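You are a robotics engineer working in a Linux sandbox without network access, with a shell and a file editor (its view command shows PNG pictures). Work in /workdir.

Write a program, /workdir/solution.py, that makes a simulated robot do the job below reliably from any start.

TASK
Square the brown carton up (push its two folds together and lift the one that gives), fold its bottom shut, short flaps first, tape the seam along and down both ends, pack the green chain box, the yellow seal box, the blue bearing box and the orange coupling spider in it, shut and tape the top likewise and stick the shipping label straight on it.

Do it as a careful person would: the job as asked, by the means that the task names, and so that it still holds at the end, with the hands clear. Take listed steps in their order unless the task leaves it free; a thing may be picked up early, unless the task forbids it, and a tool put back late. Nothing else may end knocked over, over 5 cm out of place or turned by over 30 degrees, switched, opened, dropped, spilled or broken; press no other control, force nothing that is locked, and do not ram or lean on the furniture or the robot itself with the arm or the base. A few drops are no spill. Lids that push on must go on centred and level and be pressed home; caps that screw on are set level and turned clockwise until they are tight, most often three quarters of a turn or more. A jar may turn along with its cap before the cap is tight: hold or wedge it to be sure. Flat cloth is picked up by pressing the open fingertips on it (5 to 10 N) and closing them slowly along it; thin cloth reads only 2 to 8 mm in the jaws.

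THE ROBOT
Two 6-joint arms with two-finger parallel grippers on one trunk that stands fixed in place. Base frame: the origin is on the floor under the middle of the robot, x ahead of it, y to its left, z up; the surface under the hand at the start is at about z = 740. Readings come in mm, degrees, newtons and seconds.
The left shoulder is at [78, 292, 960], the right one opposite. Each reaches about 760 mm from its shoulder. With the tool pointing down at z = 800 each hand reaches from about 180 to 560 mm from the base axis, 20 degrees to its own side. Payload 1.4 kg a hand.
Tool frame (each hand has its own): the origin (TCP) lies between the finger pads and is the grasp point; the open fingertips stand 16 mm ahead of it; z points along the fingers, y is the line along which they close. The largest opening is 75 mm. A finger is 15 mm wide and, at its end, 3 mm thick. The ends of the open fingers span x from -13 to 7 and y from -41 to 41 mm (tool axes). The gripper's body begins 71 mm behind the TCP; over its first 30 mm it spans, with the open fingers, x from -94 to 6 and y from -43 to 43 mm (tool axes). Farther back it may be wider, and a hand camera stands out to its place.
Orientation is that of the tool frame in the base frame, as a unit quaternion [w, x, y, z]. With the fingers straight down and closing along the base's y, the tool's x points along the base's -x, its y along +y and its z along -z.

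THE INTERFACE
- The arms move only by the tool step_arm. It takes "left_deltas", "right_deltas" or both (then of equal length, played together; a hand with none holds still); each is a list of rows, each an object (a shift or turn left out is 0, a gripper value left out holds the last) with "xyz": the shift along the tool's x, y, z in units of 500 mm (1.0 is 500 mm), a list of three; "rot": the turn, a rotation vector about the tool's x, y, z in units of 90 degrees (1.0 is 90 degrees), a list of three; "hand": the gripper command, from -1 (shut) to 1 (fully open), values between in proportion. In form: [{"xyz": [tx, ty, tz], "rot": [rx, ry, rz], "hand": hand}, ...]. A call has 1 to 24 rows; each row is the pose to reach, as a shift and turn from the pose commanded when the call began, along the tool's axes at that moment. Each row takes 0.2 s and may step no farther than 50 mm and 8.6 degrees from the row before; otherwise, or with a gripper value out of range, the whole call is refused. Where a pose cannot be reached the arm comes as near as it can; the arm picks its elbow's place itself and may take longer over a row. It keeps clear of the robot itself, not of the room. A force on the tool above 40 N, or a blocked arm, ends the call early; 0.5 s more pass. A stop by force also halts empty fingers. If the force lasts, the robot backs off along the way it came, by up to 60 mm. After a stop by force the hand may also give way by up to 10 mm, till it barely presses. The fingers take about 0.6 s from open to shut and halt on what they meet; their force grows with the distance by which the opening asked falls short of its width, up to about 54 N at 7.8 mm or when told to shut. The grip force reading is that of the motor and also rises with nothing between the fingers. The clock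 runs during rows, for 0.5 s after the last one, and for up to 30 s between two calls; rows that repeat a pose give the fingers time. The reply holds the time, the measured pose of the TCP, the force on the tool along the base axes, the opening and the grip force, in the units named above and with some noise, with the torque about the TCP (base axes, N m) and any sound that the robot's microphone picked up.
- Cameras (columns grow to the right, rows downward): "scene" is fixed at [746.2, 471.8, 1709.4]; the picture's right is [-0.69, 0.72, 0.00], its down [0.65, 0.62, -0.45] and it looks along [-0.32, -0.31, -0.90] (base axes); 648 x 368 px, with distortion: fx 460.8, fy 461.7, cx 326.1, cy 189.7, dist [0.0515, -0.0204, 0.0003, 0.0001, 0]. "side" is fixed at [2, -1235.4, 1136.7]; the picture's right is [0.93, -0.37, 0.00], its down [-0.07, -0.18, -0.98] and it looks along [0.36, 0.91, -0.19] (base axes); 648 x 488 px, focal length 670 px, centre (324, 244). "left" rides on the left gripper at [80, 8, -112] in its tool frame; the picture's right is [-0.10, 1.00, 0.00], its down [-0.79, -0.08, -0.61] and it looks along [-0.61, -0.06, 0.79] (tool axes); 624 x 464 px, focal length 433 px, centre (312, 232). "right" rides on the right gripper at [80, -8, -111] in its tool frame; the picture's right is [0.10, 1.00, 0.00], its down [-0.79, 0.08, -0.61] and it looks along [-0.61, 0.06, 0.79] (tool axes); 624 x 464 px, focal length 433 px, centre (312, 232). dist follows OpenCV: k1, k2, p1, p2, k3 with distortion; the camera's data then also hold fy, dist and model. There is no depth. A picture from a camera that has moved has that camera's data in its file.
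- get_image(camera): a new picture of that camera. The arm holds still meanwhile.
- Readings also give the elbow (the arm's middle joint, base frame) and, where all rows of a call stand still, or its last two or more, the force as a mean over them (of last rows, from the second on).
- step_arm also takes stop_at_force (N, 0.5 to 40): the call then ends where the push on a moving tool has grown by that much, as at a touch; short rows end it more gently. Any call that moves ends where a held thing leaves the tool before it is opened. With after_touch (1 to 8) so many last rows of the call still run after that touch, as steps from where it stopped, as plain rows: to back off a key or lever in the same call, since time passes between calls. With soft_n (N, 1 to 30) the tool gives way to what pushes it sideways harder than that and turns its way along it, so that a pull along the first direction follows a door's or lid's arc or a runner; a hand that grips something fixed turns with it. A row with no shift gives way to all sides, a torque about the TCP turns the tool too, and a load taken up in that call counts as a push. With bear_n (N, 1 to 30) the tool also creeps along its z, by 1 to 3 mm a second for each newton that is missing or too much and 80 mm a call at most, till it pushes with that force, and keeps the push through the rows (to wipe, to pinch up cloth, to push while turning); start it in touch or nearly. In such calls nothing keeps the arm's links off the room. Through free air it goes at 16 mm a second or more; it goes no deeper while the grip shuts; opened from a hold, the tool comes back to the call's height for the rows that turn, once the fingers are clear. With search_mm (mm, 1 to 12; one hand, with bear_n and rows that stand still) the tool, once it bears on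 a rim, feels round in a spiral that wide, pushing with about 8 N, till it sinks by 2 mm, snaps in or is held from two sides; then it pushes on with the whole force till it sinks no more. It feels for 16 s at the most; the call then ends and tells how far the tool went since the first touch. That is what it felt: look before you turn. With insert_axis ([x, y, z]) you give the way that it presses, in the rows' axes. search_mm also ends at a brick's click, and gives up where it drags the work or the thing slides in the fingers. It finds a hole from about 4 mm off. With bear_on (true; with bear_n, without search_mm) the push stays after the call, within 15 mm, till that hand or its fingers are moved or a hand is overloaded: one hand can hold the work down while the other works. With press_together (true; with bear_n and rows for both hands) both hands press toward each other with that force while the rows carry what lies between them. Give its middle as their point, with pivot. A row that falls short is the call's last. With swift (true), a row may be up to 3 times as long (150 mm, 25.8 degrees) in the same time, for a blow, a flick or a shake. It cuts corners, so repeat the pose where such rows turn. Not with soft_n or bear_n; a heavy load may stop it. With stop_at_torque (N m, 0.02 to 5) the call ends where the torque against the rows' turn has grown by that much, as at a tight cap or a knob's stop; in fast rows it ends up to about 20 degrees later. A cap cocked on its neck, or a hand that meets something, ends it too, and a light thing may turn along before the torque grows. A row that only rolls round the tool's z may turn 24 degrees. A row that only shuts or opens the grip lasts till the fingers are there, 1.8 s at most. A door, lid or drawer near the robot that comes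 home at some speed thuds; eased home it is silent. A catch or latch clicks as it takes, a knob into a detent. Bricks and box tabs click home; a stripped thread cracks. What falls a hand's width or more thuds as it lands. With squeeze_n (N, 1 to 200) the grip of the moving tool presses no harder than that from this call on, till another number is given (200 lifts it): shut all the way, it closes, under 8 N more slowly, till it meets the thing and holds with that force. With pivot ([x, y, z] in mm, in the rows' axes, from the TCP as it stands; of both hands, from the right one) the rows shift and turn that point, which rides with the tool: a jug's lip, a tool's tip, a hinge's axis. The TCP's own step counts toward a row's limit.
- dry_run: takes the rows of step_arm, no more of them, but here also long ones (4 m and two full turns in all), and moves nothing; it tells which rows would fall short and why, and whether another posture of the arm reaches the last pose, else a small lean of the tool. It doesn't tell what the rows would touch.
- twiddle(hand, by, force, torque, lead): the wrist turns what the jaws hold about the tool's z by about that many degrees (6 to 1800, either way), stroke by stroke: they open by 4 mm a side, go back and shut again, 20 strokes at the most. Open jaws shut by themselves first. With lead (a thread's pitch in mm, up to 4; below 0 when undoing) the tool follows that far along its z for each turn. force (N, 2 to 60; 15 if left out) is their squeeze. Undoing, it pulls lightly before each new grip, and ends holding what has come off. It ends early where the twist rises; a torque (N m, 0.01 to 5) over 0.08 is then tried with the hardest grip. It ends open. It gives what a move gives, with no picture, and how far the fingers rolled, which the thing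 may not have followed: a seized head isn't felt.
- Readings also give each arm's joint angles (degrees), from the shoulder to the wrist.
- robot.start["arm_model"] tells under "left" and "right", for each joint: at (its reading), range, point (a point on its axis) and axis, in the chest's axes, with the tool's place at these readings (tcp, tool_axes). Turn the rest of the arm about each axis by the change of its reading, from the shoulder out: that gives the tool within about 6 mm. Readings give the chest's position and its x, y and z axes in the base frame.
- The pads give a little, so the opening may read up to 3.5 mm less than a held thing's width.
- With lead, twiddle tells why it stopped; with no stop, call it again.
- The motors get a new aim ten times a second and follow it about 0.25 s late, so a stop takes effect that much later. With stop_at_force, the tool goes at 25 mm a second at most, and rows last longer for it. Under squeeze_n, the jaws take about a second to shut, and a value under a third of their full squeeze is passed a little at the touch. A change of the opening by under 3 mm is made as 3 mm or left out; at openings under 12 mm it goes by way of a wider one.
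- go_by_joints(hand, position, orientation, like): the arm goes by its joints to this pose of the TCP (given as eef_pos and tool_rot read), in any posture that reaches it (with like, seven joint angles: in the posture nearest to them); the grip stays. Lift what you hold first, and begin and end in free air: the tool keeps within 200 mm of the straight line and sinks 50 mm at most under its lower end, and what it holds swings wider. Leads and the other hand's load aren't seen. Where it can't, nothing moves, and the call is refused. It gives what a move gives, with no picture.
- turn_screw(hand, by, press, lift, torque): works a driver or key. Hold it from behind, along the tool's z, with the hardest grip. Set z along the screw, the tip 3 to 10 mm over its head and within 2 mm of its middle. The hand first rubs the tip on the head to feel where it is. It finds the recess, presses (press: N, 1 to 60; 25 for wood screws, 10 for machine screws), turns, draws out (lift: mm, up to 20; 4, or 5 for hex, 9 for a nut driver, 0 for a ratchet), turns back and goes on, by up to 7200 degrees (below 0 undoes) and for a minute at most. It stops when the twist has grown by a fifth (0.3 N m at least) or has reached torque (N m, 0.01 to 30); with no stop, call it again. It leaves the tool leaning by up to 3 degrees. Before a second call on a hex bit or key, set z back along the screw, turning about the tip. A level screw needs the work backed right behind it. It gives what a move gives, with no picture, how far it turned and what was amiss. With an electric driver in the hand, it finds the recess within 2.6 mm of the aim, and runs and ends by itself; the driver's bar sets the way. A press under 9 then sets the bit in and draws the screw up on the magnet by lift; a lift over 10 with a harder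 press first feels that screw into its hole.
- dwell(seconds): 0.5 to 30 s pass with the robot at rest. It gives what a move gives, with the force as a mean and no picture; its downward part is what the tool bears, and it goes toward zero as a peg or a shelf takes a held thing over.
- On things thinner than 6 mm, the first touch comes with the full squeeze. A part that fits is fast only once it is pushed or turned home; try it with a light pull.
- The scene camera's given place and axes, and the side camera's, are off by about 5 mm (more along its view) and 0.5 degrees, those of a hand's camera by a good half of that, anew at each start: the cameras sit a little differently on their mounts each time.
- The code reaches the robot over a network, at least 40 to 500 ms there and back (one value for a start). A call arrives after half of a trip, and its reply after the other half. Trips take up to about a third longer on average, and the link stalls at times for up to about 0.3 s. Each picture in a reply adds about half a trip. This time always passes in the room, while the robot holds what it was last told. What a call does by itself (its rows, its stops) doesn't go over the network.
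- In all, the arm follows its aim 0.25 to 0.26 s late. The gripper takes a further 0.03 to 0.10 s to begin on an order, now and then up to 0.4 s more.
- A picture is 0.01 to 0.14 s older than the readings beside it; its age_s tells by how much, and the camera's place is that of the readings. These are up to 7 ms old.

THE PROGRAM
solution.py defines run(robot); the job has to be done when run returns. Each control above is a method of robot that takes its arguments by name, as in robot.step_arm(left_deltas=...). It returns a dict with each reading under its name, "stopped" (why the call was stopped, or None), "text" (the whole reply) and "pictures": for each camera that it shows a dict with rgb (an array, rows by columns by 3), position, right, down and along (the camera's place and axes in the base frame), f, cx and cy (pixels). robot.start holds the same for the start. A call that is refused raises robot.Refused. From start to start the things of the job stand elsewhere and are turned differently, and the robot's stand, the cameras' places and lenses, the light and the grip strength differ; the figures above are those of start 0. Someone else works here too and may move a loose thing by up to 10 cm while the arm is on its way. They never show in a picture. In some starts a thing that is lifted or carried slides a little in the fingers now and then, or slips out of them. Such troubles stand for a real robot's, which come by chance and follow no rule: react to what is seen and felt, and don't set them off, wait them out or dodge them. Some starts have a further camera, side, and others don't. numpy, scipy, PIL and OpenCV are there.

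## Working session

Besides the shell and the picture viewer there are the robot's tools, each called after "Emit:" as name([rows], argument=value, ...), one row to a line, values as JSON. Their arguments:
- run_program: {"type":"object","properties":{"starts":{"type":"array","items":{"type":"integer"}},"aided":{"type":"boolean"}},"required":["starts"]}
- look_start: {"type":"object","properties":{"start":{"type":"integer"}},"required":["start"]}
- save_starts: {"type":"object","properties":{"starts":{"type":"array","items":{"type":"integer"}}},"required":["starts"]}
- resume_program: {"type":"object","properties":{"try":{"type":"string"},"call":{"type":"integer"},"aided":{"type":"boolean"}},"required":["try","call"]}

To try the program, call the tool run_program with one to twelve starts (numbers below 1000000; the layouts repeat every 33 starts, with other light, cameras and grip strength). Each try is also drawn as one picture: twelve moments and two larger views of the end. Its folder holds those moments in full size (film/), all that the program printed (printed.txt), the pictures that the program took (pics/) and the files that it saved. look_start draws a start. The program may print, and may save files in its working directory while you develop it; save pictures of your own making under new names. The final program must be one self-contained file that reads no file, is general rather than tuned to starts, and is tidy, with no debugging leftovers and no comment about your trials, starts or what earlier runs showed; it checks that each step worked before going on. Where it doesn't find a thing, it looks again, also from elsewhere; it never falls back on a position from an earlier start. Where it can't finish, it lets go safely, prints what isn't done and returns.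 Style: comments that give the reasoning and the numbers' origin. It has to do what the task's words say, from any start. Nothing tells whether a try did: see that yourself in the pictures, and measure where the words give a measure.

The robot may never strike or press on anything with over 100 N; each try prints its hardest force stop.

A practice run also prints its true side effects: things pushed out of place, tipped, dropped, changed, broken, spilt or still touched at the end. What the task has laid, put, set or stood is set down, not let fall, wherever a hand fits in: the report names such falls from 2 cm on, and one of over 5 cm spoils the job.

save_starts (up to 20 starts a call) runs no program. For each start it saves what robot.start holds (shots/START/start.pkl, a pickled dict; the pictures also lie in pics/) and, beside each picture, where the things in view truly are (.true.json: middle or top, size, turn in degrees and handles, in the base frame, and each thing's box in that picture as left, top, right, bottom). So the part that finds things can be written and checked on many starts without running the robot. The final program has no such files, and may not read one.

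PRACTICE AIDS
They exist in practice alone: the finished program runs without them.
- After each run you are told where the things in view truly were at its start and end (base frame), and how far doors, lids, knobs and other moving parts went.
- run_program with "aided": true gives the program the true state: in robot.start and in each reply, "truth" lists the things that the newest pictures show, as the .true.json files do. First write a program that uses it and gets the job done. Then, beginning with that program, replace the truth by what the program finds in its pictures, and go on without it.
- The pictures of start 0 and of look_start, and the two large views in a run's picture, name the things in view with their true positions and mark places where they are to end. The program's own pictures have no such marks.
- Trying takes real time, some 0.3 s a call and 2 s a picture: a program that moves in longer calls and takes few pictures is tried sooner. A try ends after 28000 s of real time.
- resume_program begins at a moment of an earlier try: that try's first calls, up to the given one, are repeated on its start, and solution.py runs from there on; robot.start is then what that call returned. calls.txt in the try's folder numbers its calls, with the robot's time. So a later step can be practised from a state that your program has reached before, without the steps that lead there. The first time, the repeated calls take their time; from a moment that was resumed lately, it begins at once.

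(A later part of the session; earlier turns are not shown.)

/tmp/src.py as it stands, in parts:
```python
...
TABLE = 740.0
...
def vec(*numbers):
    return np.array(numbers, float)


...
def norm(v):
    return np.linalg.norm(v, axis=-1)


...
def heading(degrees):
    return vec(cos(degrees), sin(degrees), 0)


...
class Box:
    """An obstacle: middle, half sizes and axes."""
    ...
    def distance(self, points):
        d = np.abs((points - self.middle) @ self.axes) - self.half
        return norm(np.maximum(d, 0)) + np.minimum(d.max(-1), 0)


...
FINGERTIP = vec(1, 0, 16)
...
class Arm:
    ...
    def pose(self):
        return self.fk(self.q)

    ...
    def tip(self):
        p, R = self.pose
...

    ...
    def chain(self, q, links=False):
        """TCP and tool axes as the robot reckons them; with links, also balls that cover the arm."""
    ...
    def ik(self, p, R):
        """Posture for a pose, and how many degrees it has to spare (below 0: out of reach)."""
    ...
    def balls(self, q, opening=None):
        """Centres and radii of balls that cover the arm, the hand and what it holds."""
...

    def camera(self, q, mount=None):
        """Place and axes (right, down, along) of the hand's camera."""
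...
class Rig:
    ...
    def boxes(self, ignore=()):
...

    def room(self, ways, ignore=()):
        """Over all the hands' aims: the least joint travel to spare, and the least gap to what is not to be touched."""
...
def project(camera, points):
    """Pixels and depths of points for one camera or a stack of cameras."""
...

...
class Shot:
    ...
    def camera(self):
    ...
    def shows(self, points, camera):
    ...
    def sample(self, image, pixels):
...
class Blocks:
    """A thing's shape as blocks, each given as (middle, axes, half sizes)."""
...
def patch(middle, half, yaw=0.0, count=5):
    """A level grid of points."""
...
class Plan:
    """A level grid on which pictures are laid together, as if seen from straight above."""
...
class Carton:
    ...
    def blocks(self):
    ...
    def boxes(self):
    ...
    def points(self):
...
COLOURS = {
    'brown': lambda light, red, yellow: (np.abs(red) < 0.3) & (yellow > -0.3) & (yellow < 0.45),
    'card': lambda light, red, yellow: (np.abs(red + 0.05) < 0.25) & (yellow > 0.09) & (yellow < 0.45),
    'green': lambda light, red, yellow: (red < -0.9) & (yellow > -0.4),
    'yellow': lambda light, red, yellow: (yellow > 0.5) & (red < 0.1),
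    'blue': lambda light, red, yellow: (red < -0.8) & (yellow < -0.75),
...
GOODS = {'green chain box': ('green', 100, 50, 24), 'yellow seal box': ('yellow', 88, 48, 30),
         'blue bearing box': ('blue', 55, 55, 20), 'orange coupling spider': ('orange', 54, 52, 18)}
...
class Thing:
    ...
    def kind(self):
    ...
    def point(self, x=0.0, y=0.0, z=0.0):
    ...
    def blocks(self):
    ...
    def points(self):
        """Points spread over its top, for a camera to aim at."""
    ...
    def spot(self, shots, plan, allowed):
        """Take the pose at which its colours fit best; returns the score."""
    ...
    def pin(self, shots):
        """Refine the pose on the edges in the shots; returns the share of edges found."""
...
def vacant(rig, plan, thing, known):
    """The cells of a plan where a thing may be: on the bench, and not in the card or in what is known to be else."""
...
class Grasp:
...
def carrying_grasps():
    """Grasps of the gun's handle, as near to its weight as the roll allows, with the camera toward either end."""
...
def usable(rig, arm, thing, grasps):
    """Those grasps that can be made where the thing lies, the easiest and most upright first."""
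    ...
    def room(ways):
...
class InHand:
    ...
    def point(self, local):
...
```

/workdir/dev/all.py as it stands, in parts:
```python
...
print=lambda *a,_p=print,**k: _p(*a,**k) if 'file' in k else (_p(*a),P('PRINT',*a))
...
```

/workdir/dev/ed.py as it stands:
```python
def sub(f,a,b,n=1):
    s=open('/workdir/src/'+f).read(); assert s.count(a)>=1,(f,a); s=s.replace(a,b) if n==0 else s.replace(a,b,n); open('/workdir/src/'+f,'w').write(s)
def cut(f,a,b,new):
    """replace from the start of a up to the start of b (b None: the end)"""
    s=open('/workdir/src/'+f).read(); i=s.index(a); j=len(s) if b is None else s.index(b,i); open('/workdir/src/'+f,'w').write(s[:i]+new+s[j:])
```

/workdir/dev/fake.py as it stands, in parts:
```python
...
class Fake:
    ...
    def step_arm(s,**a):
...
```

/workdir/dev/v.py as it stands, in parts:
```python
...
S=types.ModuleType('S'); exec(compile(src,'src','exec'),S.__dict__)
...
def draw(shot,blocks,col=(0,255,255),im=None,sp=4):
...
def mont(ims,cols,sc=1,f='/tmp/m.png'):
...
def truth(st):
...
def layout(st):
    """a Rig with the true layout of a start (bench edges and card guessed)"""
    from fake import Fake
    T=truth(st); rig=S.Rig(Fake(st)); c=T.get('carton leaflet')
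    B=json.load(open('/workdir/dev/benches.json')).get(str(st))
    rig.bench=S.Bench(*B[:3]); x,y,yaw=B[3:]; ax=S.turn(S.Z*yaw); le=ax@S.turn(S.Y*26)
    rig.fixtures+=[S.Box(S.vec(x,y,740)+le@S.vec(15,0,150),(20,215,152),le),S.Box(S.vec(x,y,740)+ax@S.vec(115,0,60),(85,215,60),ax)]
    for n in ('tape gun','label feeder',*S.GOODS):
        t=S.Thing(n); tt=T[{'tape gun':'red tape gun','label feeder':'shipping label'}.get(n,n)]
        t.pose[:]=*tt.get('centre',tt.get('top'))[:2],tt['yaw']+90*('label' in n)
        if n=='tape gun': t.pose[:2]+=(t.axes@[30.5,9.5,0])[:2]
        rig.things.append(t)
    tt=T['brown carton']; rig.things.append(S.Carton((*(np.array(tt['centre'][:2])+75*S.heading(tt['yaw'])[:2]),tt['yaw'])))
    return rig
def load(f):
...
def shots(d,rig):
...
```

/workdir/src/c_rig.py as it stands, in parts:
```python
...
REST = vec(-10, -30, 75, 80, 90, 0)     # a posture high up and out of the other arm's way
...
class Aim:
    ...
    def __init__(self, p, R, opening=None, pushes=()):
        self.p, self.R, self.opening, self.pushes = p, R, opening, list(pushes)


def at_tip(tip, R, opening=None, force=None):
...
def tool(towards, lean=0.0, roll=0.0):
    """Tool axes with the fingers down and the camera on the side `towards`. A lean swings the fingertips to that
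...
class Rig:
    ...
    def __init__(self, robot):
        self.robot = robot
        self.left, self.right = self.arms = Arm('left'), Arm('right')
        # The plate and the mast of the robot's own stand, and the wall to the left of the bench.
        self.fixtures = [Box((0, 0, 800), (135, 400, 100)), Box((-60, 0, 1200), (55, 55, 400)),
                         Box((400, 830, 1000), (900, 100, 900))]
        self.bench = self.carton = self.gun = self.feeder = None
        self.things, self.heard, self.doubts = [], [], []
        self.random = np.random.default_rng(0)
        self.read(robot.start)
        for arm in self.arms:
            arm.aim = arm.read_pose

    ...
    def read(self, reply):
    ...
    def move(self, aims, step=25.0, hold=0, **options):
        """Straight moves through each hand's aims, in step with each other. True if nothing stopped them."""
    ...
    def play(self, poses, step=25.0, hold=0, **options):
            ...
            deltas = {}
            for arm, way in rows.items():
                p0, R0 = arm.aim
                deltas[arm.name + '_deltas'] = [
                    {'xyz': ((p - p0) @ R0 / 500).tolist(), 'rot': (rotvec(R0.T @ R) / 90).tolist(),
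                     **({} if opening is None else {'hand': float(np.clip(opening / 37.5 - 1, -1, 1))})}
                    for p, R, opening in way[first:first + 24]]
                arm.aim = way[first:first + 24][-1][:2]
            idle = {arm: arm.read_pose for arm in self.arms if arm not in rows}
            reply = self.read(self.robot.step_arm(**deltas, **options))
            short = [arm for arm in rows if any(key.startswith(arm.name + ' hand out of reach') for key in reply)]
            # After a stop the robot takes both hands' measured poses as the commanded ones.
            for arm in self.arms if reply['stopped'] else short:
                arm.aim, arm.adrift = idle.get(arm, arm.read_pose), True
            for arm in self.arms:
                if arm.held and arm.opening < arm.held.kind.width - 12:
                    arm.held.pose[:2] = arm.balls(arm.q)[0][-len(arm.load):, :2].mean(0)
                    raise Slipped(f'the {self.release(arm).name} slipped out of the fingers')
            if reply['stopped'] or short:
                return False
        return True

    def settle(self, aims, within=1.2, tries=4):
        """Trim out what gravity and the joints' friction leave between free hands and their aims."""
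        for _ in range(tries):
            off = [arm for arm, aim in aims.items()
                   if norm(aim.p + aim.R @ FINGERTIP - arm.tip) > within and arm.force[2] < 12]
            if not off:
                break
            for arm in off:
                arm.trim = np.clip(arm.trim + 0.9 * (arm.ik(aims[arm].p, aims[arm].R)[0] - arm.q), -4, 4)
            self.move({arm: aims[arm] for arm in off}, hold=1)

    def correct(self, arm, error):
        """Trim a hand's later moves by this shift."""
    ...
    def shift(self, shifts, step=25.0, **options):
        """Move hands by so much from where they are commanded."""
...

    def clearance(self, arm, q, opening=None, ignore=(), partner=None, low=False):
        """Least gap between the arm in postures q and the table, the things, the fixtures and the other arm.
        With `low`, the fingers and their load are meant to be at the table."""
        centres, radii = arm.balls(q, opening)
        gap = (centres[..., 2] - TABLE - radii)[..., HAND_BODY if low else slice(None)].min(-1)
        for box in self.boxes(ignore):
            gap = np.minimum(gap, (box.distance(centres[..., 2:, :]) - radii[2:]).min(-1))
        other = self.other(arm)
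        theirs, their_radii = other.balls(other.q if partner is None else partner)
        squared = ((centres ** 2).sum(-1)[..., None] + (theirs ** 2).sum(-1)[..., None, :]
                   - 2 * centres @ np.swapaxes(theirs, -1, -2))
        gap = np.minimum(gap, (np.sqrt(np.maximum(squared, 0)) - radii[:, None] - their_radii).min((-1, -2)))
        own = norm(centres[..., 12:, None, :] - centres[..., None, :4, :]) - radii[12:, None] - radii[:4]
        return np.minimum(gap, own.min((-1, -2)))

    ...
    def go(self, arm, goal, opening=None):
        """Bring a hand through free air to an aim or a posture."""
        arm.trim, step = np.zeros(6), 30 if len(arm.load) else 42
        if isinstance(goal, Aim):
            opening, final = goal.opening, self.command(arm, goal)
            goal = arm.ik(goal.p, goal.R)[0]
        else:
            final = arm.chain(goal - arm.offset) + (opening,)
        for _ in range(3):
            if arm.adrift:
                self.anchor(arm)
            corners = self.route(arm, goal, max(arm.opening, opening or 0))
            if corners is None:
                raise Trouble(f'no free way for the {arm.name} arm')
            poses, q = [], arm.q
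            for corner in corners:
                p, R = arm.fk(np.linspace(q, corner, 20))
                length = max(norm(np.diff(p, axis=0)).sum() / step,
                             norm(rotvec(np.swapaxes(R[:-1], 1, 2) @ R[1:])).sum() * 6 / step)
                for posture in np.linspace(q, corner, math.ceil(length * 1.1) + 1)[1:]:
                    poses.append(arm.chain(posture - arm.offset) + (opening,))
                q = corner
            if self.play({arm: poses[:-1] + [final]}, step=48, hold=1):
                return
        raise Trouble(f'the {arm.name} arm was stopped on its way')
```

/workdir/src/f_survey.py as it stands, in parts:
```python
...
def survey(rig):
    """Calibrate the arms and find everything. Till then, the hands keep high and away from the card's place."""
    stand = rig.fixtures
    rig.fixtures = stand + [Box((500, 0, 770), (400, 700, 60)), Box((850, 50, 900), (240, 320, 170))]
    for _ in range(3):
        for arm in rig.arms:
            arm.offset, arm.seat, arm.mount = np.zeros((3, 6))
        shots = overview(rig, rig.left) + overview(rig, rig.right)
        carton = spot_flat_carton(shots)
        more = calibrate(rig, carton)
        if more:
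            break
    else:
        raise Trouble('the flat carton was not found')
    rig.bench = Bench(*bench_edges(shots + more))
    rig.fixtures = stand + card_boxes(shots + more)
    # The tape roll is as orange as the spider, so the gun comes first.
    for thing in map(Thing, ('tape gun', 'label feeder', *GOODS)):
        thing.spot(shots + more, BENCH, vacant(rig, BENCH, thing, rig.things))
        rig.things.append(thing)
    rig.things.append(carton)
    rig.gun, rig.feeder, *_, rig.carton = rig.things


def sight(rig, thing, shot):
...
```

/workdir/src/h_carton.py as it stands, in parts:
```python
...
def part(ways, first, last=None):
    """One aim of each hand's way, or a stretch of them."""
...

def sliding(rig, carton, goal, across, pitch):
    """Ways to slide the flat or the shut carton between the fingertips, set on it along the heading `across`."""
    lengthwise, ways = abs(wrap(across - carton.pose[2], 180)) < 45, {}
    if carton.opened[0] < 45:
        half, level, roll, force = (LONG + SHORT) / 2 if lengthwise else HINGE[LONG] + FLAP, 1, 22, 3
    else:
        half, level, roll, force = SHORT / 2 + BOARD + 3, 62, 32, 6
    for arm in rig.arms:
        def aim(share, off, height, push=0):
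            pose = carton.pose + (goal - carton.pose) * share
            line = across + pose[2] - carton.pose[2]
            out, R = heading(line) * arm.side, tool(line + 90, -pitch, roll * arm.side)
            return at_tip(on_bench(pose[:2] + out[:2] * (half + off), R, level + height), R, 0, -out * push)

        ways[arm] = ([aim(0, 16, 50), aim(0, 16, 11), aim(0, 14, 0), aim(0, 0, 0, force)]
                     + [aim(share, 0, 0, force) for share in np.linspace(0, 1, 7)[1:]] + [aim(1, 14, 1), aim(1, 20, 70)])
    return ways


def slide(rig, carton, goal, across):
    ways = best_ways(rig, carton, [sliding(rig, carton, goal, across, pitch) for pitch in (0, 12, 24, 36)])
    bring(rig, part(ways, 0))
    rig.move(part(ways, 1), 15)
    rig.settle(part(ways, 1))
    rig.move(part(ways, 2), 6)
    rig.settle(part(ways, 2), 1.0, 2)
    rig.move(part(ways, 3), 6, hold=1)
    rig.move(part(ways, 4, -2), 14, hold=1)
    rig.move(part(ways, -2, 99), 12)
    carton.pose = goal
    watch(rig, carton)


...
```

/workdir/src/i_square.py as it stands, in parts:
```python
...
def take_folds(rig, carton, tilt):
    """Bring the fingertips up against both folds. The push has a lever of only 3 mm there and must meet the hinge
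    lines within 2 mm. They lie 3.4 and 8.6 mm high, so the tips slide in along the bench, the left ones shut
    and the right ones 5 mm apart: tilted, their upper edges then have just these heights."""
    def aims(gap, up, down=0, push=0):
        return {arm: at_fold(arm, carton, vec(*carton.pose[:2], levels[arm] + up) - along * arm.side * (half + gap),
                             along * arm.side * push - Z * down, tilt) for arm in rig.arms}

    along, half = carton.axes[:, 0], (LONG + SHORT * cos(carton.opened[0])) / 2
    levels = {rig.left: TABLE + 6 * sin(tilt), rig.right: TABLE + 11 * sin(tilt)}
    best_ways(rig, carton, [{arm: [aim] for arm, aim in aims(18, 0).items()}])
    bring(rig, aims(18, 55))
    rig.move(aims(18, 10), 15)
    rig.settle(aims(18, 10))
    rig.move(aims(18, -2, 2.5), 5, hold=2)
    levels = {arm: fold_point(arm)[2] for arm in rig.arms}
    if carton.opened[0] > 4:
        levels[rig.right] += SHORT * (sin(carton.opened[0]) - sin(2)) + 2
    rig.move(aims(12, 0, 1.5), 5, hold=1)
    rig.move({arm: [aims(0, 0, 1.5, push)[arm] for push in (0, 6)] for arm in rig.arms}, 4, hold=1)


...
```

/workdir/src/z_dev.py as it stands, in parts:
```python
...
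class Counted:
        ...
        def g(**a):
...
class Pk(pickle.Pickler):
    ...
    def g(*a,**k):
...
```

```bash
cd /workdir && cat > /tmp/e.py <<'E'
import sys; sys.path.insert(0,'dev')
from ed import *
sub('h_carton.py','''def sliding(''','''def touch_bench(rig):
    """Lower both hands till each feels the bench: the calibration leaves its height uncertain by some 6 mm."""
    rig.shift({arm: -3 * Z for arm in rig.arms}, 3, hold=1)
    free = {arm: arm.force[2] for arm in rig.arms}
    for _ in range(8):
        shifts = {arm: -2.5 * Z for arm in rig.arms if arm.force[2] < free[arm] + 3}
        if shifts:
            rig.shift(shifts, 2.5, hold=1)


def sliding(''')
sub('h_carton.py','''    rig.move(part(ways, 2), 6)
    rig.settle(part(ways, 2), 1.0, 2)
''','''    if carton.opened[0] < 45:
        touch_bench(rig)
        for arm, aim in part(ways, 2).items():
            rig.correct(arm, Z * (arm.tip[2] + 1.5 - aim.tip[2]))
    rig.move(part(ways, 2), 6)
''')
sub('i_square.py','''    rig.move(aims(18, -2, 2.5), 5, hold=2)
''','''    touch_bench(rig)
''')
sub('c_rig.py','''        self.p, self.R, self.opening, self.pushes = p, R, opening, list(pushes)
''','''        self.p, self.R, self.opening, self.pushes = p, R, opening, list(pushes)
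        self.tip = p + R @ FINGERTIP
''')
sub('c_rig.py','''            off = [arm for arm, aim in aims.items()
                   if norm(aim.p + aim.R @ FINGERTIP - arm.tip) > within and arm.force[2] < 12]''','''            off = [arm for arm, aim in aims.items() if norm(aim.tip - arm.tip) > within and arm.force[2] < 12]''')
E
python3 /tmp/e.py; sed 's/main\///g; s/attempt\///' runs/067_start12/log.txt | grep -v '^  File\|^    \|line_up True' | head -48 | cut -c1-150
```

```text
{'front': np.float64(235.0), 'right': np.float64(-555.0), 'left': np.float64(665.0), 'spot': array([430.,  20., 740.])} [475.1  27.7  -0.2]
MARK k0 55 t=104 real=84
## 0 clear the work spot
   sight 57 tape g True 0.72 [ 533.7 -166.6    0.4] ([491, -181, 769], 0.0)
 ! 61 ttempt/clear_the_way/set_aside/pick/move  {'right hand out of reach, approached as f': 'row 2 (row 2: the arm would meet the other arm; short by
 ! 62 clear_the_way/set_aside/pick/settle/move  {'right hand out of reach, approached as f': 'row 1 (row 1: the arm would meet the other arm; short by
 ! 63 clear_the_way/set_aside/pick/settle/move  {'right hand out of reach, approached as f': 'row 1 (row 1: the arm would meet the other arm; short by
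 ! 64 ttempt/clear_the_way/set_aside/pick/move  {'right hand out of reach, approached as f': 'row 1 (row 1: the arm would meet the other arm; short by
   pick 66 tape g False g49
   sight 69 tape g True 0.73 [ 534.3 -165.1    0.3] ([491, -181, 769], 0.0)
 ! 73 ttempt/clear_the_way/set_aside/pick/move  {'right hand out of reach, approached as f': 'row 1 (row 1: the arm would meet the other arm; short by
 ! 74 clear_the_way/set_aside/pick/settle/move  {'right hand out of reach, approached as f': 'row 1 (row 1: the arm would meet the other arm; short by
 ! 75 clear_the_way/set_aside/pick/settle/move  {'right hand out of reach, approached as f': 'row 1 (row 1: the arm would meet the other arm; short by
 ! 76 ttempt/clear_the_way/set_aside/pick/move  {'right hand out of reach, approached as f': 'row 1 (row 1: the arm would meet the other arm; short by
   pick 78 tape g False g49
   sight 81 tape g True 0.72 [ 536.  -166.2    0.4] ([491, -181, 769], 0.0)
 ! 85 ttempt/clear_the_way/set_aside/pick/move  {'right hand out of reach, approached as f': 'row 2 (row 2: the arm would meet the other arm; short by
 ! 86 clear_the_way/set_aside/pick/settle/move  {'right hand out of reach, approached as f': 'row 1 (row 1: the arm would meet the other arm; short by
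 ! 87 clear_the_way/set_aside/pick/settle/move  {'right hand out of reach, approached as f': 'row 1 (row 1: the arm would meet the other arm; short by
 ! 88 ttempt/clear_the_way/set_aside/pick/move  {'right hand out of reach, approached as f': 'row 1 (row 1: the arm would meet the other arm; short by
   pick 90 tape g False g49
   sight 93 tape g True 0.77 [ 535.6 -164.9    0.4] ([491, -181, 769], 0.0)
 ! 97 ttempt/clear_the_way/set_aside/pick/move  {'right hand out of reach, approached as f': 'row 1 (row 1: the arm would meet the other arm; short by
 ! 98 clear_the_way/set_aside/pick/settle/move  {'right hand out of reach, approached as f': 'row 1 (row 1: the arm would meet the other arm; short by
 ! 99 clear_the_way/set_aside/pick/settle/move  {'right hand out of reach, approached as f': 'row 1 (row 1: the arm would meet the other arm; short by
 ! 100 ttempt/clear_the_way/set_aside/pick/move  {'right hand out of reach, approached as f': 'row 1 (row 1: the arm would meet the other arm; short b
   pick 102 tape g False g49
   sight 105 tape g True 0.76 [ 534.1 -165.3    0.7] ([491, -181, 769], 0.0)
 ! 109 ttempt/clear_the_way/set_aside/pick/move  {'right hand out of reach, approached as f': 'row 2 (row 2: the arm would meet the other arm; short b
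 ! 110 clear_the_way/set_aside/pick/settle/move  {'right hand out of reach, approached as f': 'row 1 (row 1: the arm would meet the other arm; short b
 ! 111 clear_the_way/set_aside/pick/settle/move  {'right hand out of reach, approached as f': 'row 1 (row 1: the arm would meet the other arm; short b
 ! 112 ttempt/clear_the_way/set_aside/pick/move  {'right hand out of reach, approached as f': 'row 1 (row 1: the arm would meet the other arm; short b
   pick 114 tape g False g49
   sight 117 tape g True 0.76 [ 535.4 -164.8    1.2] ([491, -181, 769], 0.0)
 ! 121 ttempt/clear_the_way/set_aside/pick/move  {'right hand out of reach, approached as f': 'row 1 (row 1: the arm would meet the other arm; short b
 ! 122 clear_the_way/set_aside/pick/settle/move  {'right hand out of reach, approached as f': 'row 1 (row 1: the arm would meet the other arm; short b
 ! 123 clear_the_way/set_aside/pick/settle/move  {'right hand out of reach, approached as f': 'row 1 (row 1: the arm would meet the other arm; short b
 ! 124 ttempt/clear_the_way/set_aside/pick/move  {'right hand out of reach, approached as f': 'row 1 (row 1: the arm would meet the other arm; short b
   pick 126 tape g False g49
PRINT Trying again: the tape gun could not be moved aside.
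 ! 128 withdraw/shift  {'left hand out of reach, approached as fa': 'row 3 (row 3: the arm would meet the other arm; short by 7.0 mm and 0.0 degrees)'
 ! 129 withdraw/shift  {'right hand out of reach, approached as f': 'row 7 (row 7: joint 4 at its end (1 is at the shoulder); short by 12.0 mm and 0.0
   watch 137 0.81 [473.4  27.9  -0. ] op[1.9]  | 
   sight 139 tape g True 0.71 [ 534.4 -165.1    0.4] ([491, -181, 769], 0.0)
   pick 146 tape g True g22
   put 152 [ 305. -450.  -90.]
   sight 155 blue b True 0.55 [310.8 257.7  38.3] ([313, 257, 750], 128.0)
   pick 163 blue b True g55
```

```bash
cd /workdir && sed 's/main\///g; s/attempt\///' runs/067_start12/log.txt | grep -v '^  File\|^    \|line_up True' | sed -n '/MARK k1/,$p' | sed "s/{'\(left\|right\) hand out of reach, approached as f.\?': 'row . (row/\1/" | cut -c1-150 | head -24; awk '$1>=300 && $1<=316' runs/067_start12/trace.txt | sed 's/main\/attempt\///; s/slide_flat\///' | cut -c1-130; grep '^6[01] ' runs/067_start12/trace.txt | cut -c1-130; cat > /tmp/t.py <<'E'
import sys; sys.path.insert(0,'dev')
from v import *
rig=load('067_start12/k0'); g=rig.gun; g.pose[:]=533.7,-166.6,0.4; a=rig.right
gr=S.usable(rig,a,g,S.carrying_grasps())
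for G in gr[:3]:
  for z in (60,40,26):
    x=G.aim(g.point(z=z),g.axes,49); q=a.ik(x.p,x.R)[0]; c,r=a.balls(q,49); c2,r2=rig.left.balls(rig.left.q); d=S.norm(c[:,None]-c2)-r[:,None]-r2
    print(z,a.chain(q-a.offset)[0],round(d.min()),np.unravel_index(d.argmin(),d.shape))
E
python3 /tmp/t.py | sed 's/np.int64//g'
```

```text
MARK k1 218 t=371 real=314
## 1 slide the flat carton to it
   watch 223 0.95 [474.3  28.3   0.1] op[1.9]  | 
   watch 240 0.92 [406.1  59.2  -0.3] op[1.9]  | 
   watch 257 0.94 [405.4  62.  -44.5] op[1.9]  | 
 ! 267 slide_flat/slide/move  {'left hand out of reach, approached as fa': "row 1 (row 1: the arm would meet the robot's body; short by 3.0 mm and 0.0
 ! 268 ain/slide_flat/slide/settle/move  {'left hand out of reach, approached as fa': "row 1 (row 1: the arm would meet the robot's body; short by 19.
 ! 269 ain/slide_flat/slide/settle/move  {'left hand out of reach, approached as fa': "row 1 (row 1: the arm would meet the robot's body; short by 23.
 ! 270 slide_flat/slide/move  {'left hand out of reach, approached as fa': "row 1 (row 1: the arm would meet the robot's body; short by 5.0 mm and 0.0
 ! 271 slide_flat/slide/move  {'left hand out of reach, approached as fa': "row 1 (row 1: the arm would meet the robot's body; short by 11.0 mm and 1.
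 ! 272 slide_flat/slide/move  {'left hand out of reach, approached as fa': "row 1 (row 1: the arm would meet the robot's body; short by 12.0 mm and 3.
 ! 276 n/slide_flat/slide/watch/look/go stopped in row 3 (right hand): the force on the tool passed its limit  {'right hand out of reach, approached a
   watch 279 0.68 [404.1  59.5 -44.7] op[1.9]  | 
 ! 288 slide_flat/slide/move  {'left hand out of reach, approached as fa': "row 1 (row 1: the arm would meet the robot's body; short by 3.0 mm and 0.0
 ! 289 ain/slide_flat/slide/settle/move  {'left hand out of reach, approached as fa': "row 1 (row 1: the arm would meet the robot's body; short by 18.
 ! 290 ain/slide_flat/slide/settle/move  {'left hand out of reach, approached as fa': "row 1 (row 1: the arm would meet the robot's body; short by 20.
 ! 291 slide_flat/slide/move  {'left hand out of reach, approached as fa': "row 1 (row 1: the arm would meet the robot's body; short by 6.0 mm and 1.0
 ! 292 slide_flat/slide/move  {'left hand out of reach, approached as fa': "row 1 (row 1: the arm would meet the robot's body; short by 13.0 mm and 2.
 ! 293 slide_flat/slide/move  {'left hand out of reach, approached as fa': "row 1 (row 1: the arm would meet the robot's body; short by 11.0 mm and 3.
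 ! 297 n/slide_flat/slide/watch/look/go stopped in row 3 (right hand): the force on the tool passed its limit  {'right hand out of reach, approached a
   watch 300 0.93 [391.3  75.2 -45.2] op[1.9]  | 
 ! 306 slide_flat/slide/move  {'left hand out of reach, approached as fa': "row 1 (row 1: the arm would meet the robot's body; short by 6.0 mm and 0.0
 ! 307 ain/slide_flat/slide/settle/move  {'left hand out of reach, approached as fa': "row 1 (row 1: the arm would meet the robot's body; short by 19.
 ! 308 ain/slide_flat/slide/settle/move  {'left hand out of reach, approached as fa': "row 1 (row 1: the arm would meet the robot's body; short by 21.
301 504 slide/bring/go/anchor L[332 261 908] F[ 0 -2  0] g75 R[314 -65 898] F[2 0 0] g75  
302 508 slide/bring/go L[250 218 814] F[ 2  0 -1] g0 R[314 -65 898] F[2 1 0] g75  
303 510 slide/bring/go L[250 218 814] F[ 1  1 -1] g0 R[522 -84 806] F[-4 -2  0] g0  
304 511 slide/move L[251 217 775] F[0 0 1] g0 R[524 -84 769] F[0 0 1] g0  
305 512 slide/settle/move L[251 218 774] F[ 2 -1 -1] g0 R[524 -83 767] F[-4  0  0] g0  
306 513 slide/move L[251 218 774] F[ 2  1 -1] g0 R[524 -82 762] F[-4 -1  1] g0  {'left hand out of reach, approached as fa': "row 
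307 514 slide/settle/move L[251 218 774] F[ 0  0 -1] g0 R[523 -81 758] F[0 0 1] g0  {'left hand out of reach, approached as fa': "
308 514 slide/settle/move L[251 218 774] F[ 1  0 -1] g0 R[524 -80 757] F[-3  0  1] g0  {'left hand out of reach, approached as fa'
309 515 slide/move L[251 218 774] F[-1  0  0] g0 R[522 -79 757] F[2 0 0] g0  {'left hand out of reach, approached as fa': "row 1 (
310 516 slide/move L[251 218 774] F[0 0 0] g0 R[517 -82 754] F[ 4  1 -2] g0  {'left hand out of reach, approached as fa': "row 1 (
311 517 slide/move L[251 218 774] F[0 1 0] g0 R[521 -83 756] F[-3 -1  1] g0  {'left hand out of reach, approached as fa': "row 1 (
312 518 slide/watch/look/go/anchor L[251 218 774] F[ 0  0 -1] g0 R[521 -83 756] F[-2  0  0] g0  
313 520 slide/watch/look/go L[267 209 958] F[ 1 -1 -2] g75 R[521 -83 756] F[-3  0  0] g0  
315 522 slide/watch/look/go L[267 209 958] F[-1  0  0] g75 R[498 -70 772] F[-3 -3  4] g63 stopped in row 3 (right hand): the force
316 523 slide/watch/look/go/anchor L[267 209 958] F[ 0 -1  0] g75 R[499 -70 773] F[-5 -1  0] g63  
60 116 main/attempt/clear_the_way/set_aside/pick/move L[320 -75 929] F[-1  0  0] g75 R[ 438 -202  831] F[1 0 1] g49  
61 116 main/attempt/clear_the_way/set_aside/pick/move L[320 -75 929] F[0 0 0] g75 R[ 438 -201  822] F[0 0 0] g49  {'right hand out
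60 [ 440.2 -201.3  830. ] 57 ((6), (11))
40 [ 440.1 -201.   810. ] 52 ((6), (11))
26 [ 440.1 -200.8  795.9] 49 ((6), (11))
60 [ 440.1 -201.7  825.3] 44 ((8), (11))
40 [ 440.  -201.4  805.2] 38 ((7), (11))
26 [ 440.  -201.2  791.2] 35 ((7), (11))
60 [ 440.7 -201.9  822.1] 26 ((8), (11))
40 [ 440.6 -201.6  802.1] 25 ((8), (11))
26 [ 440.6 -201.4  788. ] 26 ((8), (11))
```

```bash
cd /workdir && cat runs/0[0-6]*/trace.txt | grep -o "approached as fa\?': .*" | sed 's/[0-9.]* mm.*degrees//' | sed 's/[0-9]\+/N/g' | sort | uniq -c | sort -rn | head -8 | cut -c1-200; cat > /tmp/t.py <<'E'
import sys; sys.path.insert(0,'dev')
from v import *
rig=load('067_start12/k1'); c=rig.carton; c.pose[:]=391.3,75.2,-45.2; a=rig.left
for pitch in (0,12,24,36):
    w=S.sliding(rig,c,S.vec(430,60,-90),134.8,pitch); x=w[a][1]; q,sp=a.ik(x.p,x.R); cs,r=a.balls(q,0)
    own=S.norm(cs[12:,None]-cs[:5])-r[12:,None]-r[:5]
    print(pitch,a.chain(q-a.offset)[0],q,'room',np.round(rig.room({a:w[a]},[c])),'plate',np.round((rig.fixtures[0].distance(cs)-r)[2:].min()),(rig.fixtures[0].distance(cs)-r)[2:].argmin()+2,'own',round(own.min()),np.array(np.unravel_index(own.argmin(),own.shape))+(12,0))
E
python3 /tmp/t.py
```

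```text
     24 approached as fa': "row N (row N: the arm would meet the robot's body; short by )"}
     24 approached as f': 'row N (row N: the arm would meet the other arm; short by )'}
      5 approached as fa': 'row N (row N: the arm would meet the other arm; short by )'}
      3 approached as f': "row N (row N: the arm can't take that pose from this posture; short by )", 'stopped in row N (right hand)': 'the force on the tool passed its limit at N N (the readings are 
      1 approached as fa': "row N (row N: the arm can't take that pose from this posture; short by )"}
      1 approached as f': 'row N (row N: joint N at its end (N is at the shoulder); short by )'}
0 [251.3 218.  774.9] [  1.4   3.8 164.4  -3.6  74.8  48.4] room [10.  2.] plate 2.0 25 own 94 [25  0]
12 [248.8 213.  778.8] [ 11.8  -5.2 171.3 -10.1  87.1  55. ] room [  3. -14.] plate -14.0 25 own 84 [22  0]
24 [245.2 207.3 780.9] [ 25.7  -9.9 176.1 -14.9 102.9  62.6] room [ -2. -27.] plate -27.0 25 own 70 [22  0]
36 [240.5 201.7 780.4] [ 41.9  -6.7 178.  -19.  120.9  71.7] room [ -3. -37.] plate -37.0 25 own 64 [22  0]
```

```bash
cd /workdir && cat > /tmp/e.py <<'E'
import sys; sys.path.insert(0,'dev')
from ed import *
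cut('c_rig.py',"            idle = {arm: arm.read_pose","            for arm in self.arms:\n                if arm.held","""            idle = {arm: arm.read_pose for arm in self.arms if arm not in rows}
            reply = self.read(self.robot.step_arm(**deltas, **options))
            short = any('out of reach' in key for key in reply)
            # A stop makes both hands' measured poses the commanded ones; a row that falls short ends the call.
            for arm in self.arms if reply['stopped'] else rows if short else ():
                arm.aim, arm.adrift = idle.get(arm, arm.read_pose), True
""")
sub('c_rig.py','Box((0, 0, 800), (135, 400, 100))','Box((0, 0, 800), (143, 400, 100))')
sub('c_rig.py','''        arm.trim, step = np.zeros(6), 30 if len(arm.load) else 42
''','''        if arm.tip[2] < TABLE + 25:
            self.shift({arm: 50 * Z}, 12)
        arm.trim, step = np.zeros(6), 30 if len(arm.load) else 42
''')
# more room between the arms in free planning
sub('c_rig.py','''    def clearance(self, arm, q, opening=None, ignore=(), partner=None, low=False):
        """Least gap between the arm in postures q and the table, the things, the fixtures and the other arm.
        With `low`, the fingers and their load are meant to be at the table."""''','''    def clearance(self, arm, q, opening=None, ignore=(), partner=None, low=False):
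        """Least gap between the arm in postures q and the table, the things, the fixtures and the other arm.
        With `low`, the fingers and their load are meant to be at the table."""''')
sub('c_rig.py','''        gap = np.minimum(gap, (np.sqrt(np.maximum(squared, 0)) - radii[:, None] - their_radii).min((-1, -2)))
''','''        # The robot itself keeps its links some 50 mm from the other arm, and refuses to come nearer.
        wider = np.maximum(*np.ix_(*(50 * (np.arange(len(sizes)) < 10) for sizes in (radii, their_radii))))
        gap = np.minimum(gap, (np.sqrt(np.maximum(squared, 0)) - radii[:, None] - their_radii - wider).min((-1, -2)))
''')
sub('f_survey.py','''    rig.gun, rig.feeder, *_, rig.carton = rig.things
''','''    rig.gun, rig.feeder, *_, rig.carton = rig.things
    rig.go(rig.left, REST)
''')
sub('h_carton.py','def sliding(rig, carton, goal, across, pitch):','def sliding(rig, carton, goal, across, pitch, near):')
sub('h_carton.py','tool(line + 90, -pitch, roll * arm.side)','tool(line + 90 * near, -pitch, roll * arm.side * near)')
sub('h_carton.py','''[sliding(rig, carton, goal, across, pitch) for pitch in (0, 12, 24, 36)])''','''[sliding(rig, carton, goal, across, pitch * near, near)
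                                   for near in (1, -1) for pitch in (0, 12, 24, 36, -12)])''')
E
python3 /tmp/e.py; cat > /tmp/t.py <<'E'
import sys; sys.path.insert(0,'dev')
from v import *
rig=load('067_start12/k1'); c=rig.carton; c.pose[:]=405,62,-44.5; rig.fixtures[0].half[0]=143
for near in (1,-1):
  for pitch in (0,12,24,36,-12):
    w=S.sliding(rig,c,S.vec(430,60,-90),135,pitch*near,near)
    print(near,pitch,[np.round(rig.room({a:w[a]},[c])) for a in rig.arms])
E
python3 /tmp/t.py; sed 's/main\///g; s/attempt\///' runs/067_start20/log.txt | grep -v '^  File\|^    [a-z~^]' | cut -c1-110 | awk '/sight/{printf "%s %s %s %s | ",$2,$3,$5,$6; next} {print}' | cut -c1-420 | head -20
```

```text
1 0 [array([13.,  8.]), array([-91., -91.])]
1 12 [array([ 7., -9.]), array([-47., -47.])]
1 24 [array([  2., -22.]), array([-2., 34.])]
1 36 [array([  1., -31.]), array([42., 31.])]
1 -12 [array([18., 22.]), array([-132., -132.])]
-1 0 [array([-59., -59.]), array([-61., -61.])]
-1 12 [array([-59., -59.]), array([-61., -61.])]
-1 24 [array([-59., -59.]), array([-61., -61.])]
-1 36 [array([-59., -59.]), array([-61., -61.])]
-1 -12 [array([-60., -60.]), array([-62., -62.])]
{'front': np.float64(185.0), 'right': np.float64(-610.0), 'left': np.float64(600.0), 'spot': array([430.,  20.
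MARK k0 57 t=118 real=93
## 0 clear the work spot
59 tape True 0.71 |    line_up True 0.74 [-1.2 -1.4 -0.3]
   pick 66 tape g True g22
   put 72 [ 330. -345.   40.]
75 orange 0.74 [255. | 77 orange 0.40 [255. | 79 orange 0.40 [255. | 81 orange 0.40 [255. | 102 orange 0.40 [ | 104 orange 0.36 [ | PRINT Trying again: the orange coupling spider was not found.
   watch 113 0.91 [404.5 -18.7 -90.4] op[1.8]  | 
116 green 0.57 [408.3 |    line_up True 0.53 [1.7 0.2 1. ]
   pick 124 green  True g50
   put 129 [405. 390.   0.]
131 blue False 0.36 | 133 blue True 0.84 |    pick 133 blue b False g74
135 blue False 0.36 | 137 blue False 0.47 | 139 blue True 0.69 |    pick 139 blue b False g74
141 blue False 0.36 | 143 blue True 0.60 |    pick 143 blue b False g74
145 blue False 0.36 | 147 blue False 0.36 | 149 blue True 0.75 |    pick 149 blue b False g74
151 blue False 0.36 | 153 blue False 0.43 | 155 blue True 0.77 |    pick 155 blue b False g74
157 blue False 0.41 | 159 blue True 0.69 |    pick 159 blue b False g74
PRINT Trying again: the blue bearing box could not be moved aside.
   watch 168 0.90 [403.8 -17.3 -90.5] op[2.]  | 
171 blue False 0.36 | 173 blue True 0.68 |    pick 173 blue b False g74
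```

```bash
cd /workdir && cat > /tmp/e.py <<'E'
import sys; sys.path.insert(0,'dev')
from ed import *
sub('h_carton.py','def sliding(rig, carton, goal, across, pitch, near):','def sliding(rig, carton, goal, across, pitch):')
sub('h_carton.py','tool(line + 90 * near, -pitch, roll * arm.side * near)','tool(line + 90, -pitch, roll * arm.side)')
sub('h_carton.py','''[sliding(rig, carton, goal, across, pitch * near, near)
                                   for near in (1, -1) for pitch in (0, 12, 24, 36, -12)])''','''[sliding(rig, carton, goal, across, pitch) for pitch in (0, 12, 24, 36, -12, -24)])''')
E
python3 /tmp/e.py; grep 'sight.*yellow' runs/067_start29/log.txt | head -5 | cut -c1-100; cat > /tmp/t.py <<'E'
import sys; sys.path.insert(0,'dev')
from v import *
ims=[]
def one(d,mk,name,ns):
    rig=load(d+'/'+mk); sh=shots(d,rig); t=[t for t in rig.things if name in t.name][0]
    for n in ns:
        s=sh[n]; b=t.pose.copy(); plan=S.Plan(b[:2]-300,b[:2]+300,3.0); near=S.norm(plan.xy-b[:2])<150
        sc=t.spot([s],plan,near&S.vacant(rig,plan,t,[rig.gun])); p1=t.pose.copy(); r=t.pin([s]); print(d,n,round(sc,2),round(r,2),b,p1,t.pose)
        im=draw(s,S.Blocks(t.blocks())); u,v=S.project(s.camera,t.point()[None])[0][0].astype(int); u=np.clip(u,110,514); v=np.clip(v,90,374)
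        ims.append(im[v-90:v+90,u-110:u+110]); t.pose[:]=b
one('067_start20','k0','spider',(75,77,81,104)); one('067_start20','k0','blue',(131,133,137,145))
import re
ns=[int(l.split()[1]) for l in open('runs/067_start29/log.txt') if 'sight' in l and 'yellow' in l][:4]
one('067_start29','k0','yellow',ns)
mont(ims,4,1.3)
E
python3 /tmp/t.py
```

```text
   sight 162 yellow False 0.71 [ 570. -250.  -90.] ([430, 575, 755], -48.0)
   sight 164 yellow False 0.71 [ 570. -250.  -90.] ([430, 575, 755], -48.0)
   sight 166 yellow False 0.71 [ 570. -250.  -90.] ([430, 575, 755], -48.0)
   sight 188 yellow False 0.71 [ 495. -405. -138.] ([430, 575, 755], -48.0)
   sight 190 yellow False 0.71 [ 495. -405. -138.] ([430, 575, 755], -48.0)
067_start20 75 0.16 0.51 [255. 205. -30.] [243. 229. -36.] [248.3 227.7 -22.6]
067_start20 77 0.22 0.36 [255. 205. -30.] [288. 343. -36.] [312.1 353.3 -17.2]
067_start20 81 0.14 0.78 [255. 205. -30.] [246. 238. -60.] [247.3 230.7 -82. ]
067_start20 104 0.0 0.0 [255. 205. -30.] [-45. -95. -60.] [ -72.5 -122.5  -90. ]
067_start20 131 0.85 0.36 [565. 225. -27.] [568. 234. -24.] [566.4 231.7 -26.1]
067_start20 133 0.86 0.84 [565. 225. -27.] [568. 231. -24.] [566.8 232.5 -26. ]
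067_start20 137 0.85 0.51 [565. 225. -27.] [568. 234. -24.] [566.1 233.  -24.3]
067_start20 145 0.85 0.35 [565. 225. -27.] [568. 231. -24.] [566.7 230.5 -23.8]
067_start29 162 0.01 0.47 [ 570. -250.  -90.] [ 444. -331. -180.] [ 442.3 -352.9 -173.9]
067_start29 164 0.0 0.0 [ 570. -250.  -90.] [ 270. -550. -180.] [ 242.5 -577.5 -192. ]
067_start29 166 0.0 0.0 [ 570. -250.  -90.] [ 270. -550. -180.] [ 242.5 -577.5 -192. ]
067_start29 188 0.02 0.27 [ 570. -250.  -90.] [ 474. -364. -180.] [ 450.5 -393.2 -168.9]
```

View /tmp/m.png

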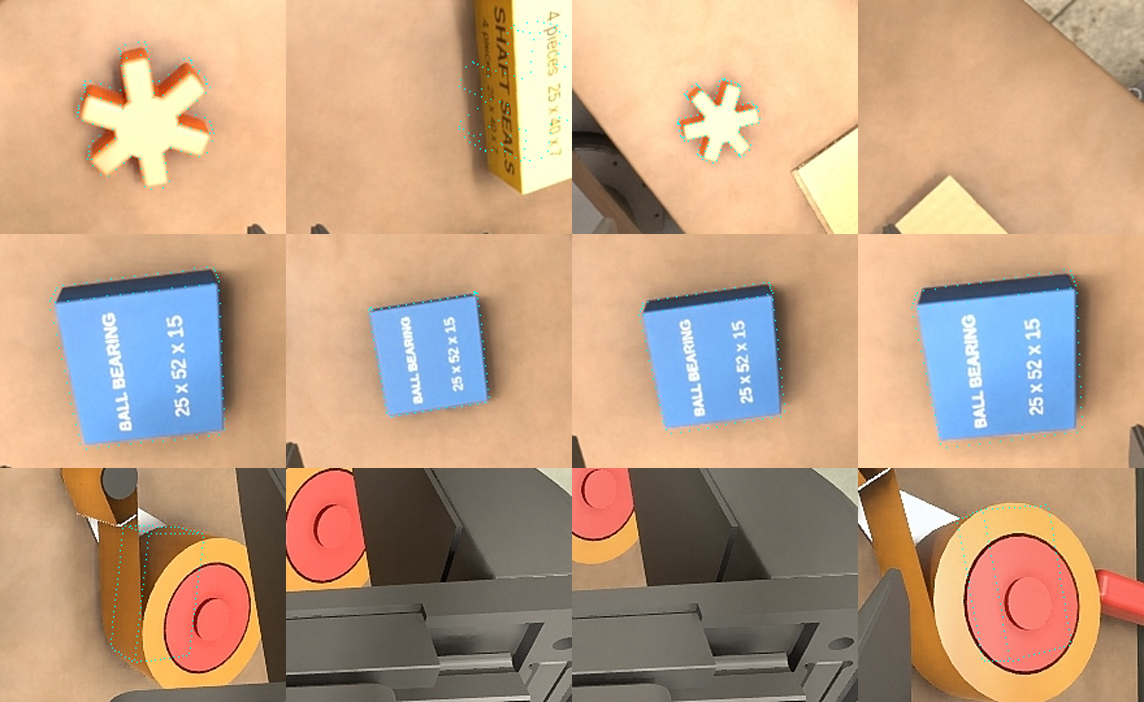

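```bash
cd /workdir
head -1 runs/067_start29/log.txt | cut -c1-110; for s in 3 29 6; do grep 'look_in' runs/067_start$s/log.txt | tr -d " '" | sed 's/look_in//' | tr '\n' ' ' | cut -c1-420; echo; done; cat > /tmp/t.py <<'E'
import sys; sys.path.insert(0,'dev')
from v import *
ims=[]
for st in (3,29,6):
    d=f'067_start{st}'; rig=load(d+'/k10'); sh=shots(d,rig)
    ns=[int(l.split()[1]) for l in open(f'runs/{d}/log.txt') if 'look_in' in l]
    for n in ns[-1:]:
        n=max(k for k in sh if k<=n); ims.append(sh[n].rgb[:340,60:564])
rig=load('067_start29/k0'); sh=shots('067_start29',rig); t=rig.things[3]; t.pose[:]=430,575,-48
for n,s in sh.items():
    if n<113 and s.shows(t.point(z=30)[None],s.camera)[0]:
        px=S.project(s.camera,t.points())[0]; print(n,px.mean(0),s.sample(s.rgb,px[None])[0,4],np.round(s.sample(s.hues,px[None])[0,4],2).tolist())
        if len(ims)<6: ims.append(draw(s,S.Blocks(t.blocks()))[:340,60:564])
mont(ims,3,0.7)
E
python3 /tmp/t.py
```

```text
{'front': np.float64(330.0), 'right': np.float64(-520.0), 'left': np.float64(550.0), 'spot': array([450.,  20.
573{} 596{gree:43} 603{gree:-19} 636{gree:-18,yell:43} 654{gree:-18,yell:45,blue:44} 676{gree:-18,yell:45,blue:45} 746{gree:-19,yell:45,blue:44,oran:39} 790{gree:-19,yell:46,blue:44,oran:39} 

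543{} 563{gree:38} 570{gree:-19} 614{gree:-19} 657{gree:-19} 725{gree:-19,yell:45} 742{gree:-19,yell:40,blue:42} 777{gree:-19,yell:40,blue:45} 

462{} 507{gree:42} 514{gree:17} 521{gree:-14} 539{gree:-15,yell:42} 559{gree:-15,yell:43,blue:42} 606{gree:-16,yell:43,blue:42,oran:71} 

3 [342.9 254.7] [99 91 20] [-0.02, -0.38, 0.68]
5 [553.  110.5] [249 235 115] [0.24, -0.32, 0.85]
25 [211.8 300.9] [252 252 136] [0.33, -0.6, 0.63]
60 [338.7 355.6] [254 254 157] [0.35, -0.47, 0.43]
80 [301.1 330.3] [251 237 120] [0.27, -0.47, 0.73]
```

View /tmp/m.png

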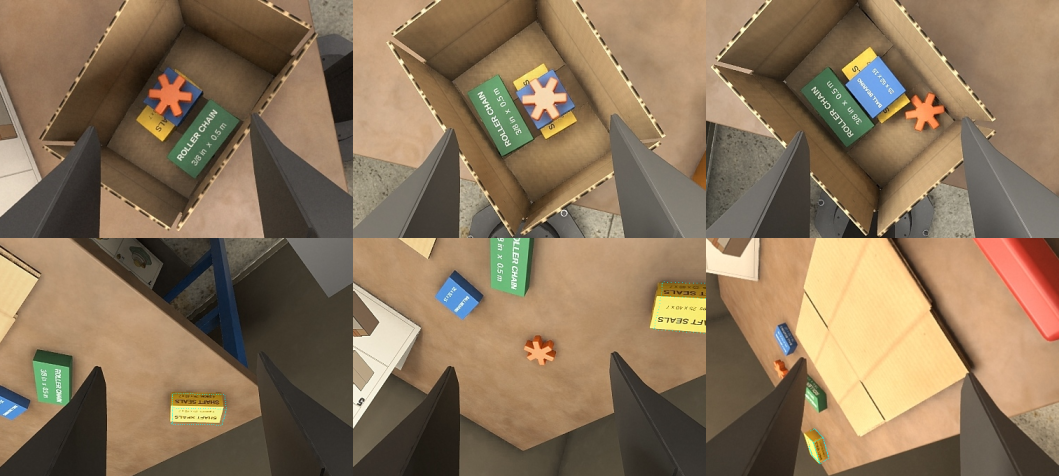

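```bash
cd /workdir && python3 -c "
import json; B=json.load(open('dev/benches.json')); print({k:(v[1],v[2]) for k,v in B.items()})" | cut -c1-300; cat > /tmp/t.py <<'E'
import sys; sys.path.insert(0,'dev')
from v import *
import re,ast
out={'yellow':[],'orange':[],'bench':[]}
for st in (1,3,6,12,20,29):
    d=f'067_start{st}'; rig=load(d+'/k0'); sh=shots(d,rig); T=truth(st)
    first=min([int(l.split()[1]) for l in open(f'runs/{d}/log.txt') if l.startswith('   pick') and ' True' in l and ('yellow' in l or 'orange' in l)]+[230])
    c=rig.carton; tt=T['brown carton']; off=c.pose[:2]-(np.array(tt['centre'][:2])+75*S.heading(tt['yaw'])[:2])
    for t in rig.things:
        col=t.kind.marks[0][0] if hasattr(t,'kind') else ''
        if col not in out or t.name not in T: continue
        t.pose[:]=*(np.array(T[t.name]['centre'][:2])+off),T[t.name]['yaw']; h=S.GOODS[t.name][3]
        for n,s in sh.items():
            if n>first-6: continue
            P=S.patch(t.point(z=h),(5,5) if col=='orange' else (35,18),t.pose[2],5)
            if s.shows(P,s.camera).all() and S.norm(s.camera[0]-P[0])<560:
                px=S.project(s.camera,P)[0][None]; out[col].append(np.r_[st,np.median(s.sample(s.rgb,px)[0],0),np.median(s.sample(s.hues,px)[0],0)])
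    for n,s in sh.items():
        if n<57:
            P=S.patch(S.vec(rig.bench.front+130,-250*s.arm.side*-1,740),(100,250),0,12); ok=s.shows(P,s.camera)&np.all([b.distance(P)>25 for b in rig.boxes()],0)
            if ok.sum(): px=S.project(s.camera,P[ok])[0][None]; out['bench']+=list(np.column_stack([np.full(ok.sum(),st),s.sample(s.rgb,px)[0],s.sample(s.hues,px)[0]]))
np.set_printoptions(precision=2)
for col in('yellow','orange'):
    a=np.array(out[col]); ok=S.COLOURS[col](*a[:,4:].T); print(col,len(a),ok.mean()); b=a[~ok]; print(b[np.argsort(b[:,2])][::max(1,len(b)//8)])
a=np.array(out['bench']); print(np.percentile(a,[1,50,95,99,99.8],0))
E
python3 /tmp/t.py
```

```text
yellow 11 0.5454545454545454
[[ 12.   226.   223.   133.     0.47  -0.49   0.32]
 [ 20.   253.   250.   209.     0.47  -0.58  -0.17]
 [ 29.   252.   253.   157.     0.34  -0.46   0.42]
 [ 20.   254.   254.   206.     0.48  -0.59  -0.12]
 [ 20.   255.   255.   252.     0.53  -0.59  -0.51]]
orange 32 0.40625
[[ 12.   222.   163.   114.     0.29   0.19   0.06]
 [ 12.   221.   170.   124.     0.33   0.07  -0.02]
 [ 29.   249.   180.   121.     0.12   0.32   0.25]
 [ 29.   254.   186.   125.     0.15   0.28   0.26]
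 [ 20.   250.   200.   149.     0.3    0.05   0.03]
 [ 12.   254.   216.   170.     0.6   -0.17  -0.13]
 [ 20.   255.   245.   194.     0.45  -0.5   -0.09]
 [ 20.   254.   254.   215.     0.5   -0.47  -0.21]
 [ 20.   254.   255.   200.     0.47  -0.59  -0.08]
 [ 20.   255.   255.   217.     0.49  -0.59  -0.23]]
[[  1.   100.    78.    63.    -0.29  -0.42  -0.39]
 [ 12.   166.   135.   103.     0.04  -0.01  -0.02]
 [ 29.   221.   175.   137.95   0.22   0.06   0.06]
 [ 29.   251.   201.59 160.59   0.31   0.09   0.1 ]
 [ 29.   255.   229.07 179.11   0.41   1.65   0.28]]Traceback (most recent call last):
  File "<string>", line 2, in <module>
    import json; B=json.load(open('dev/benches.json')); print({k:(v[1],v[2]) for k,v in B.items()})
                             ~~~~^^^^^^^^^^^^^^^^^^^^
FileNotFoundError: [Errno 2] No such file or directory: 'dev/benches.json'
```

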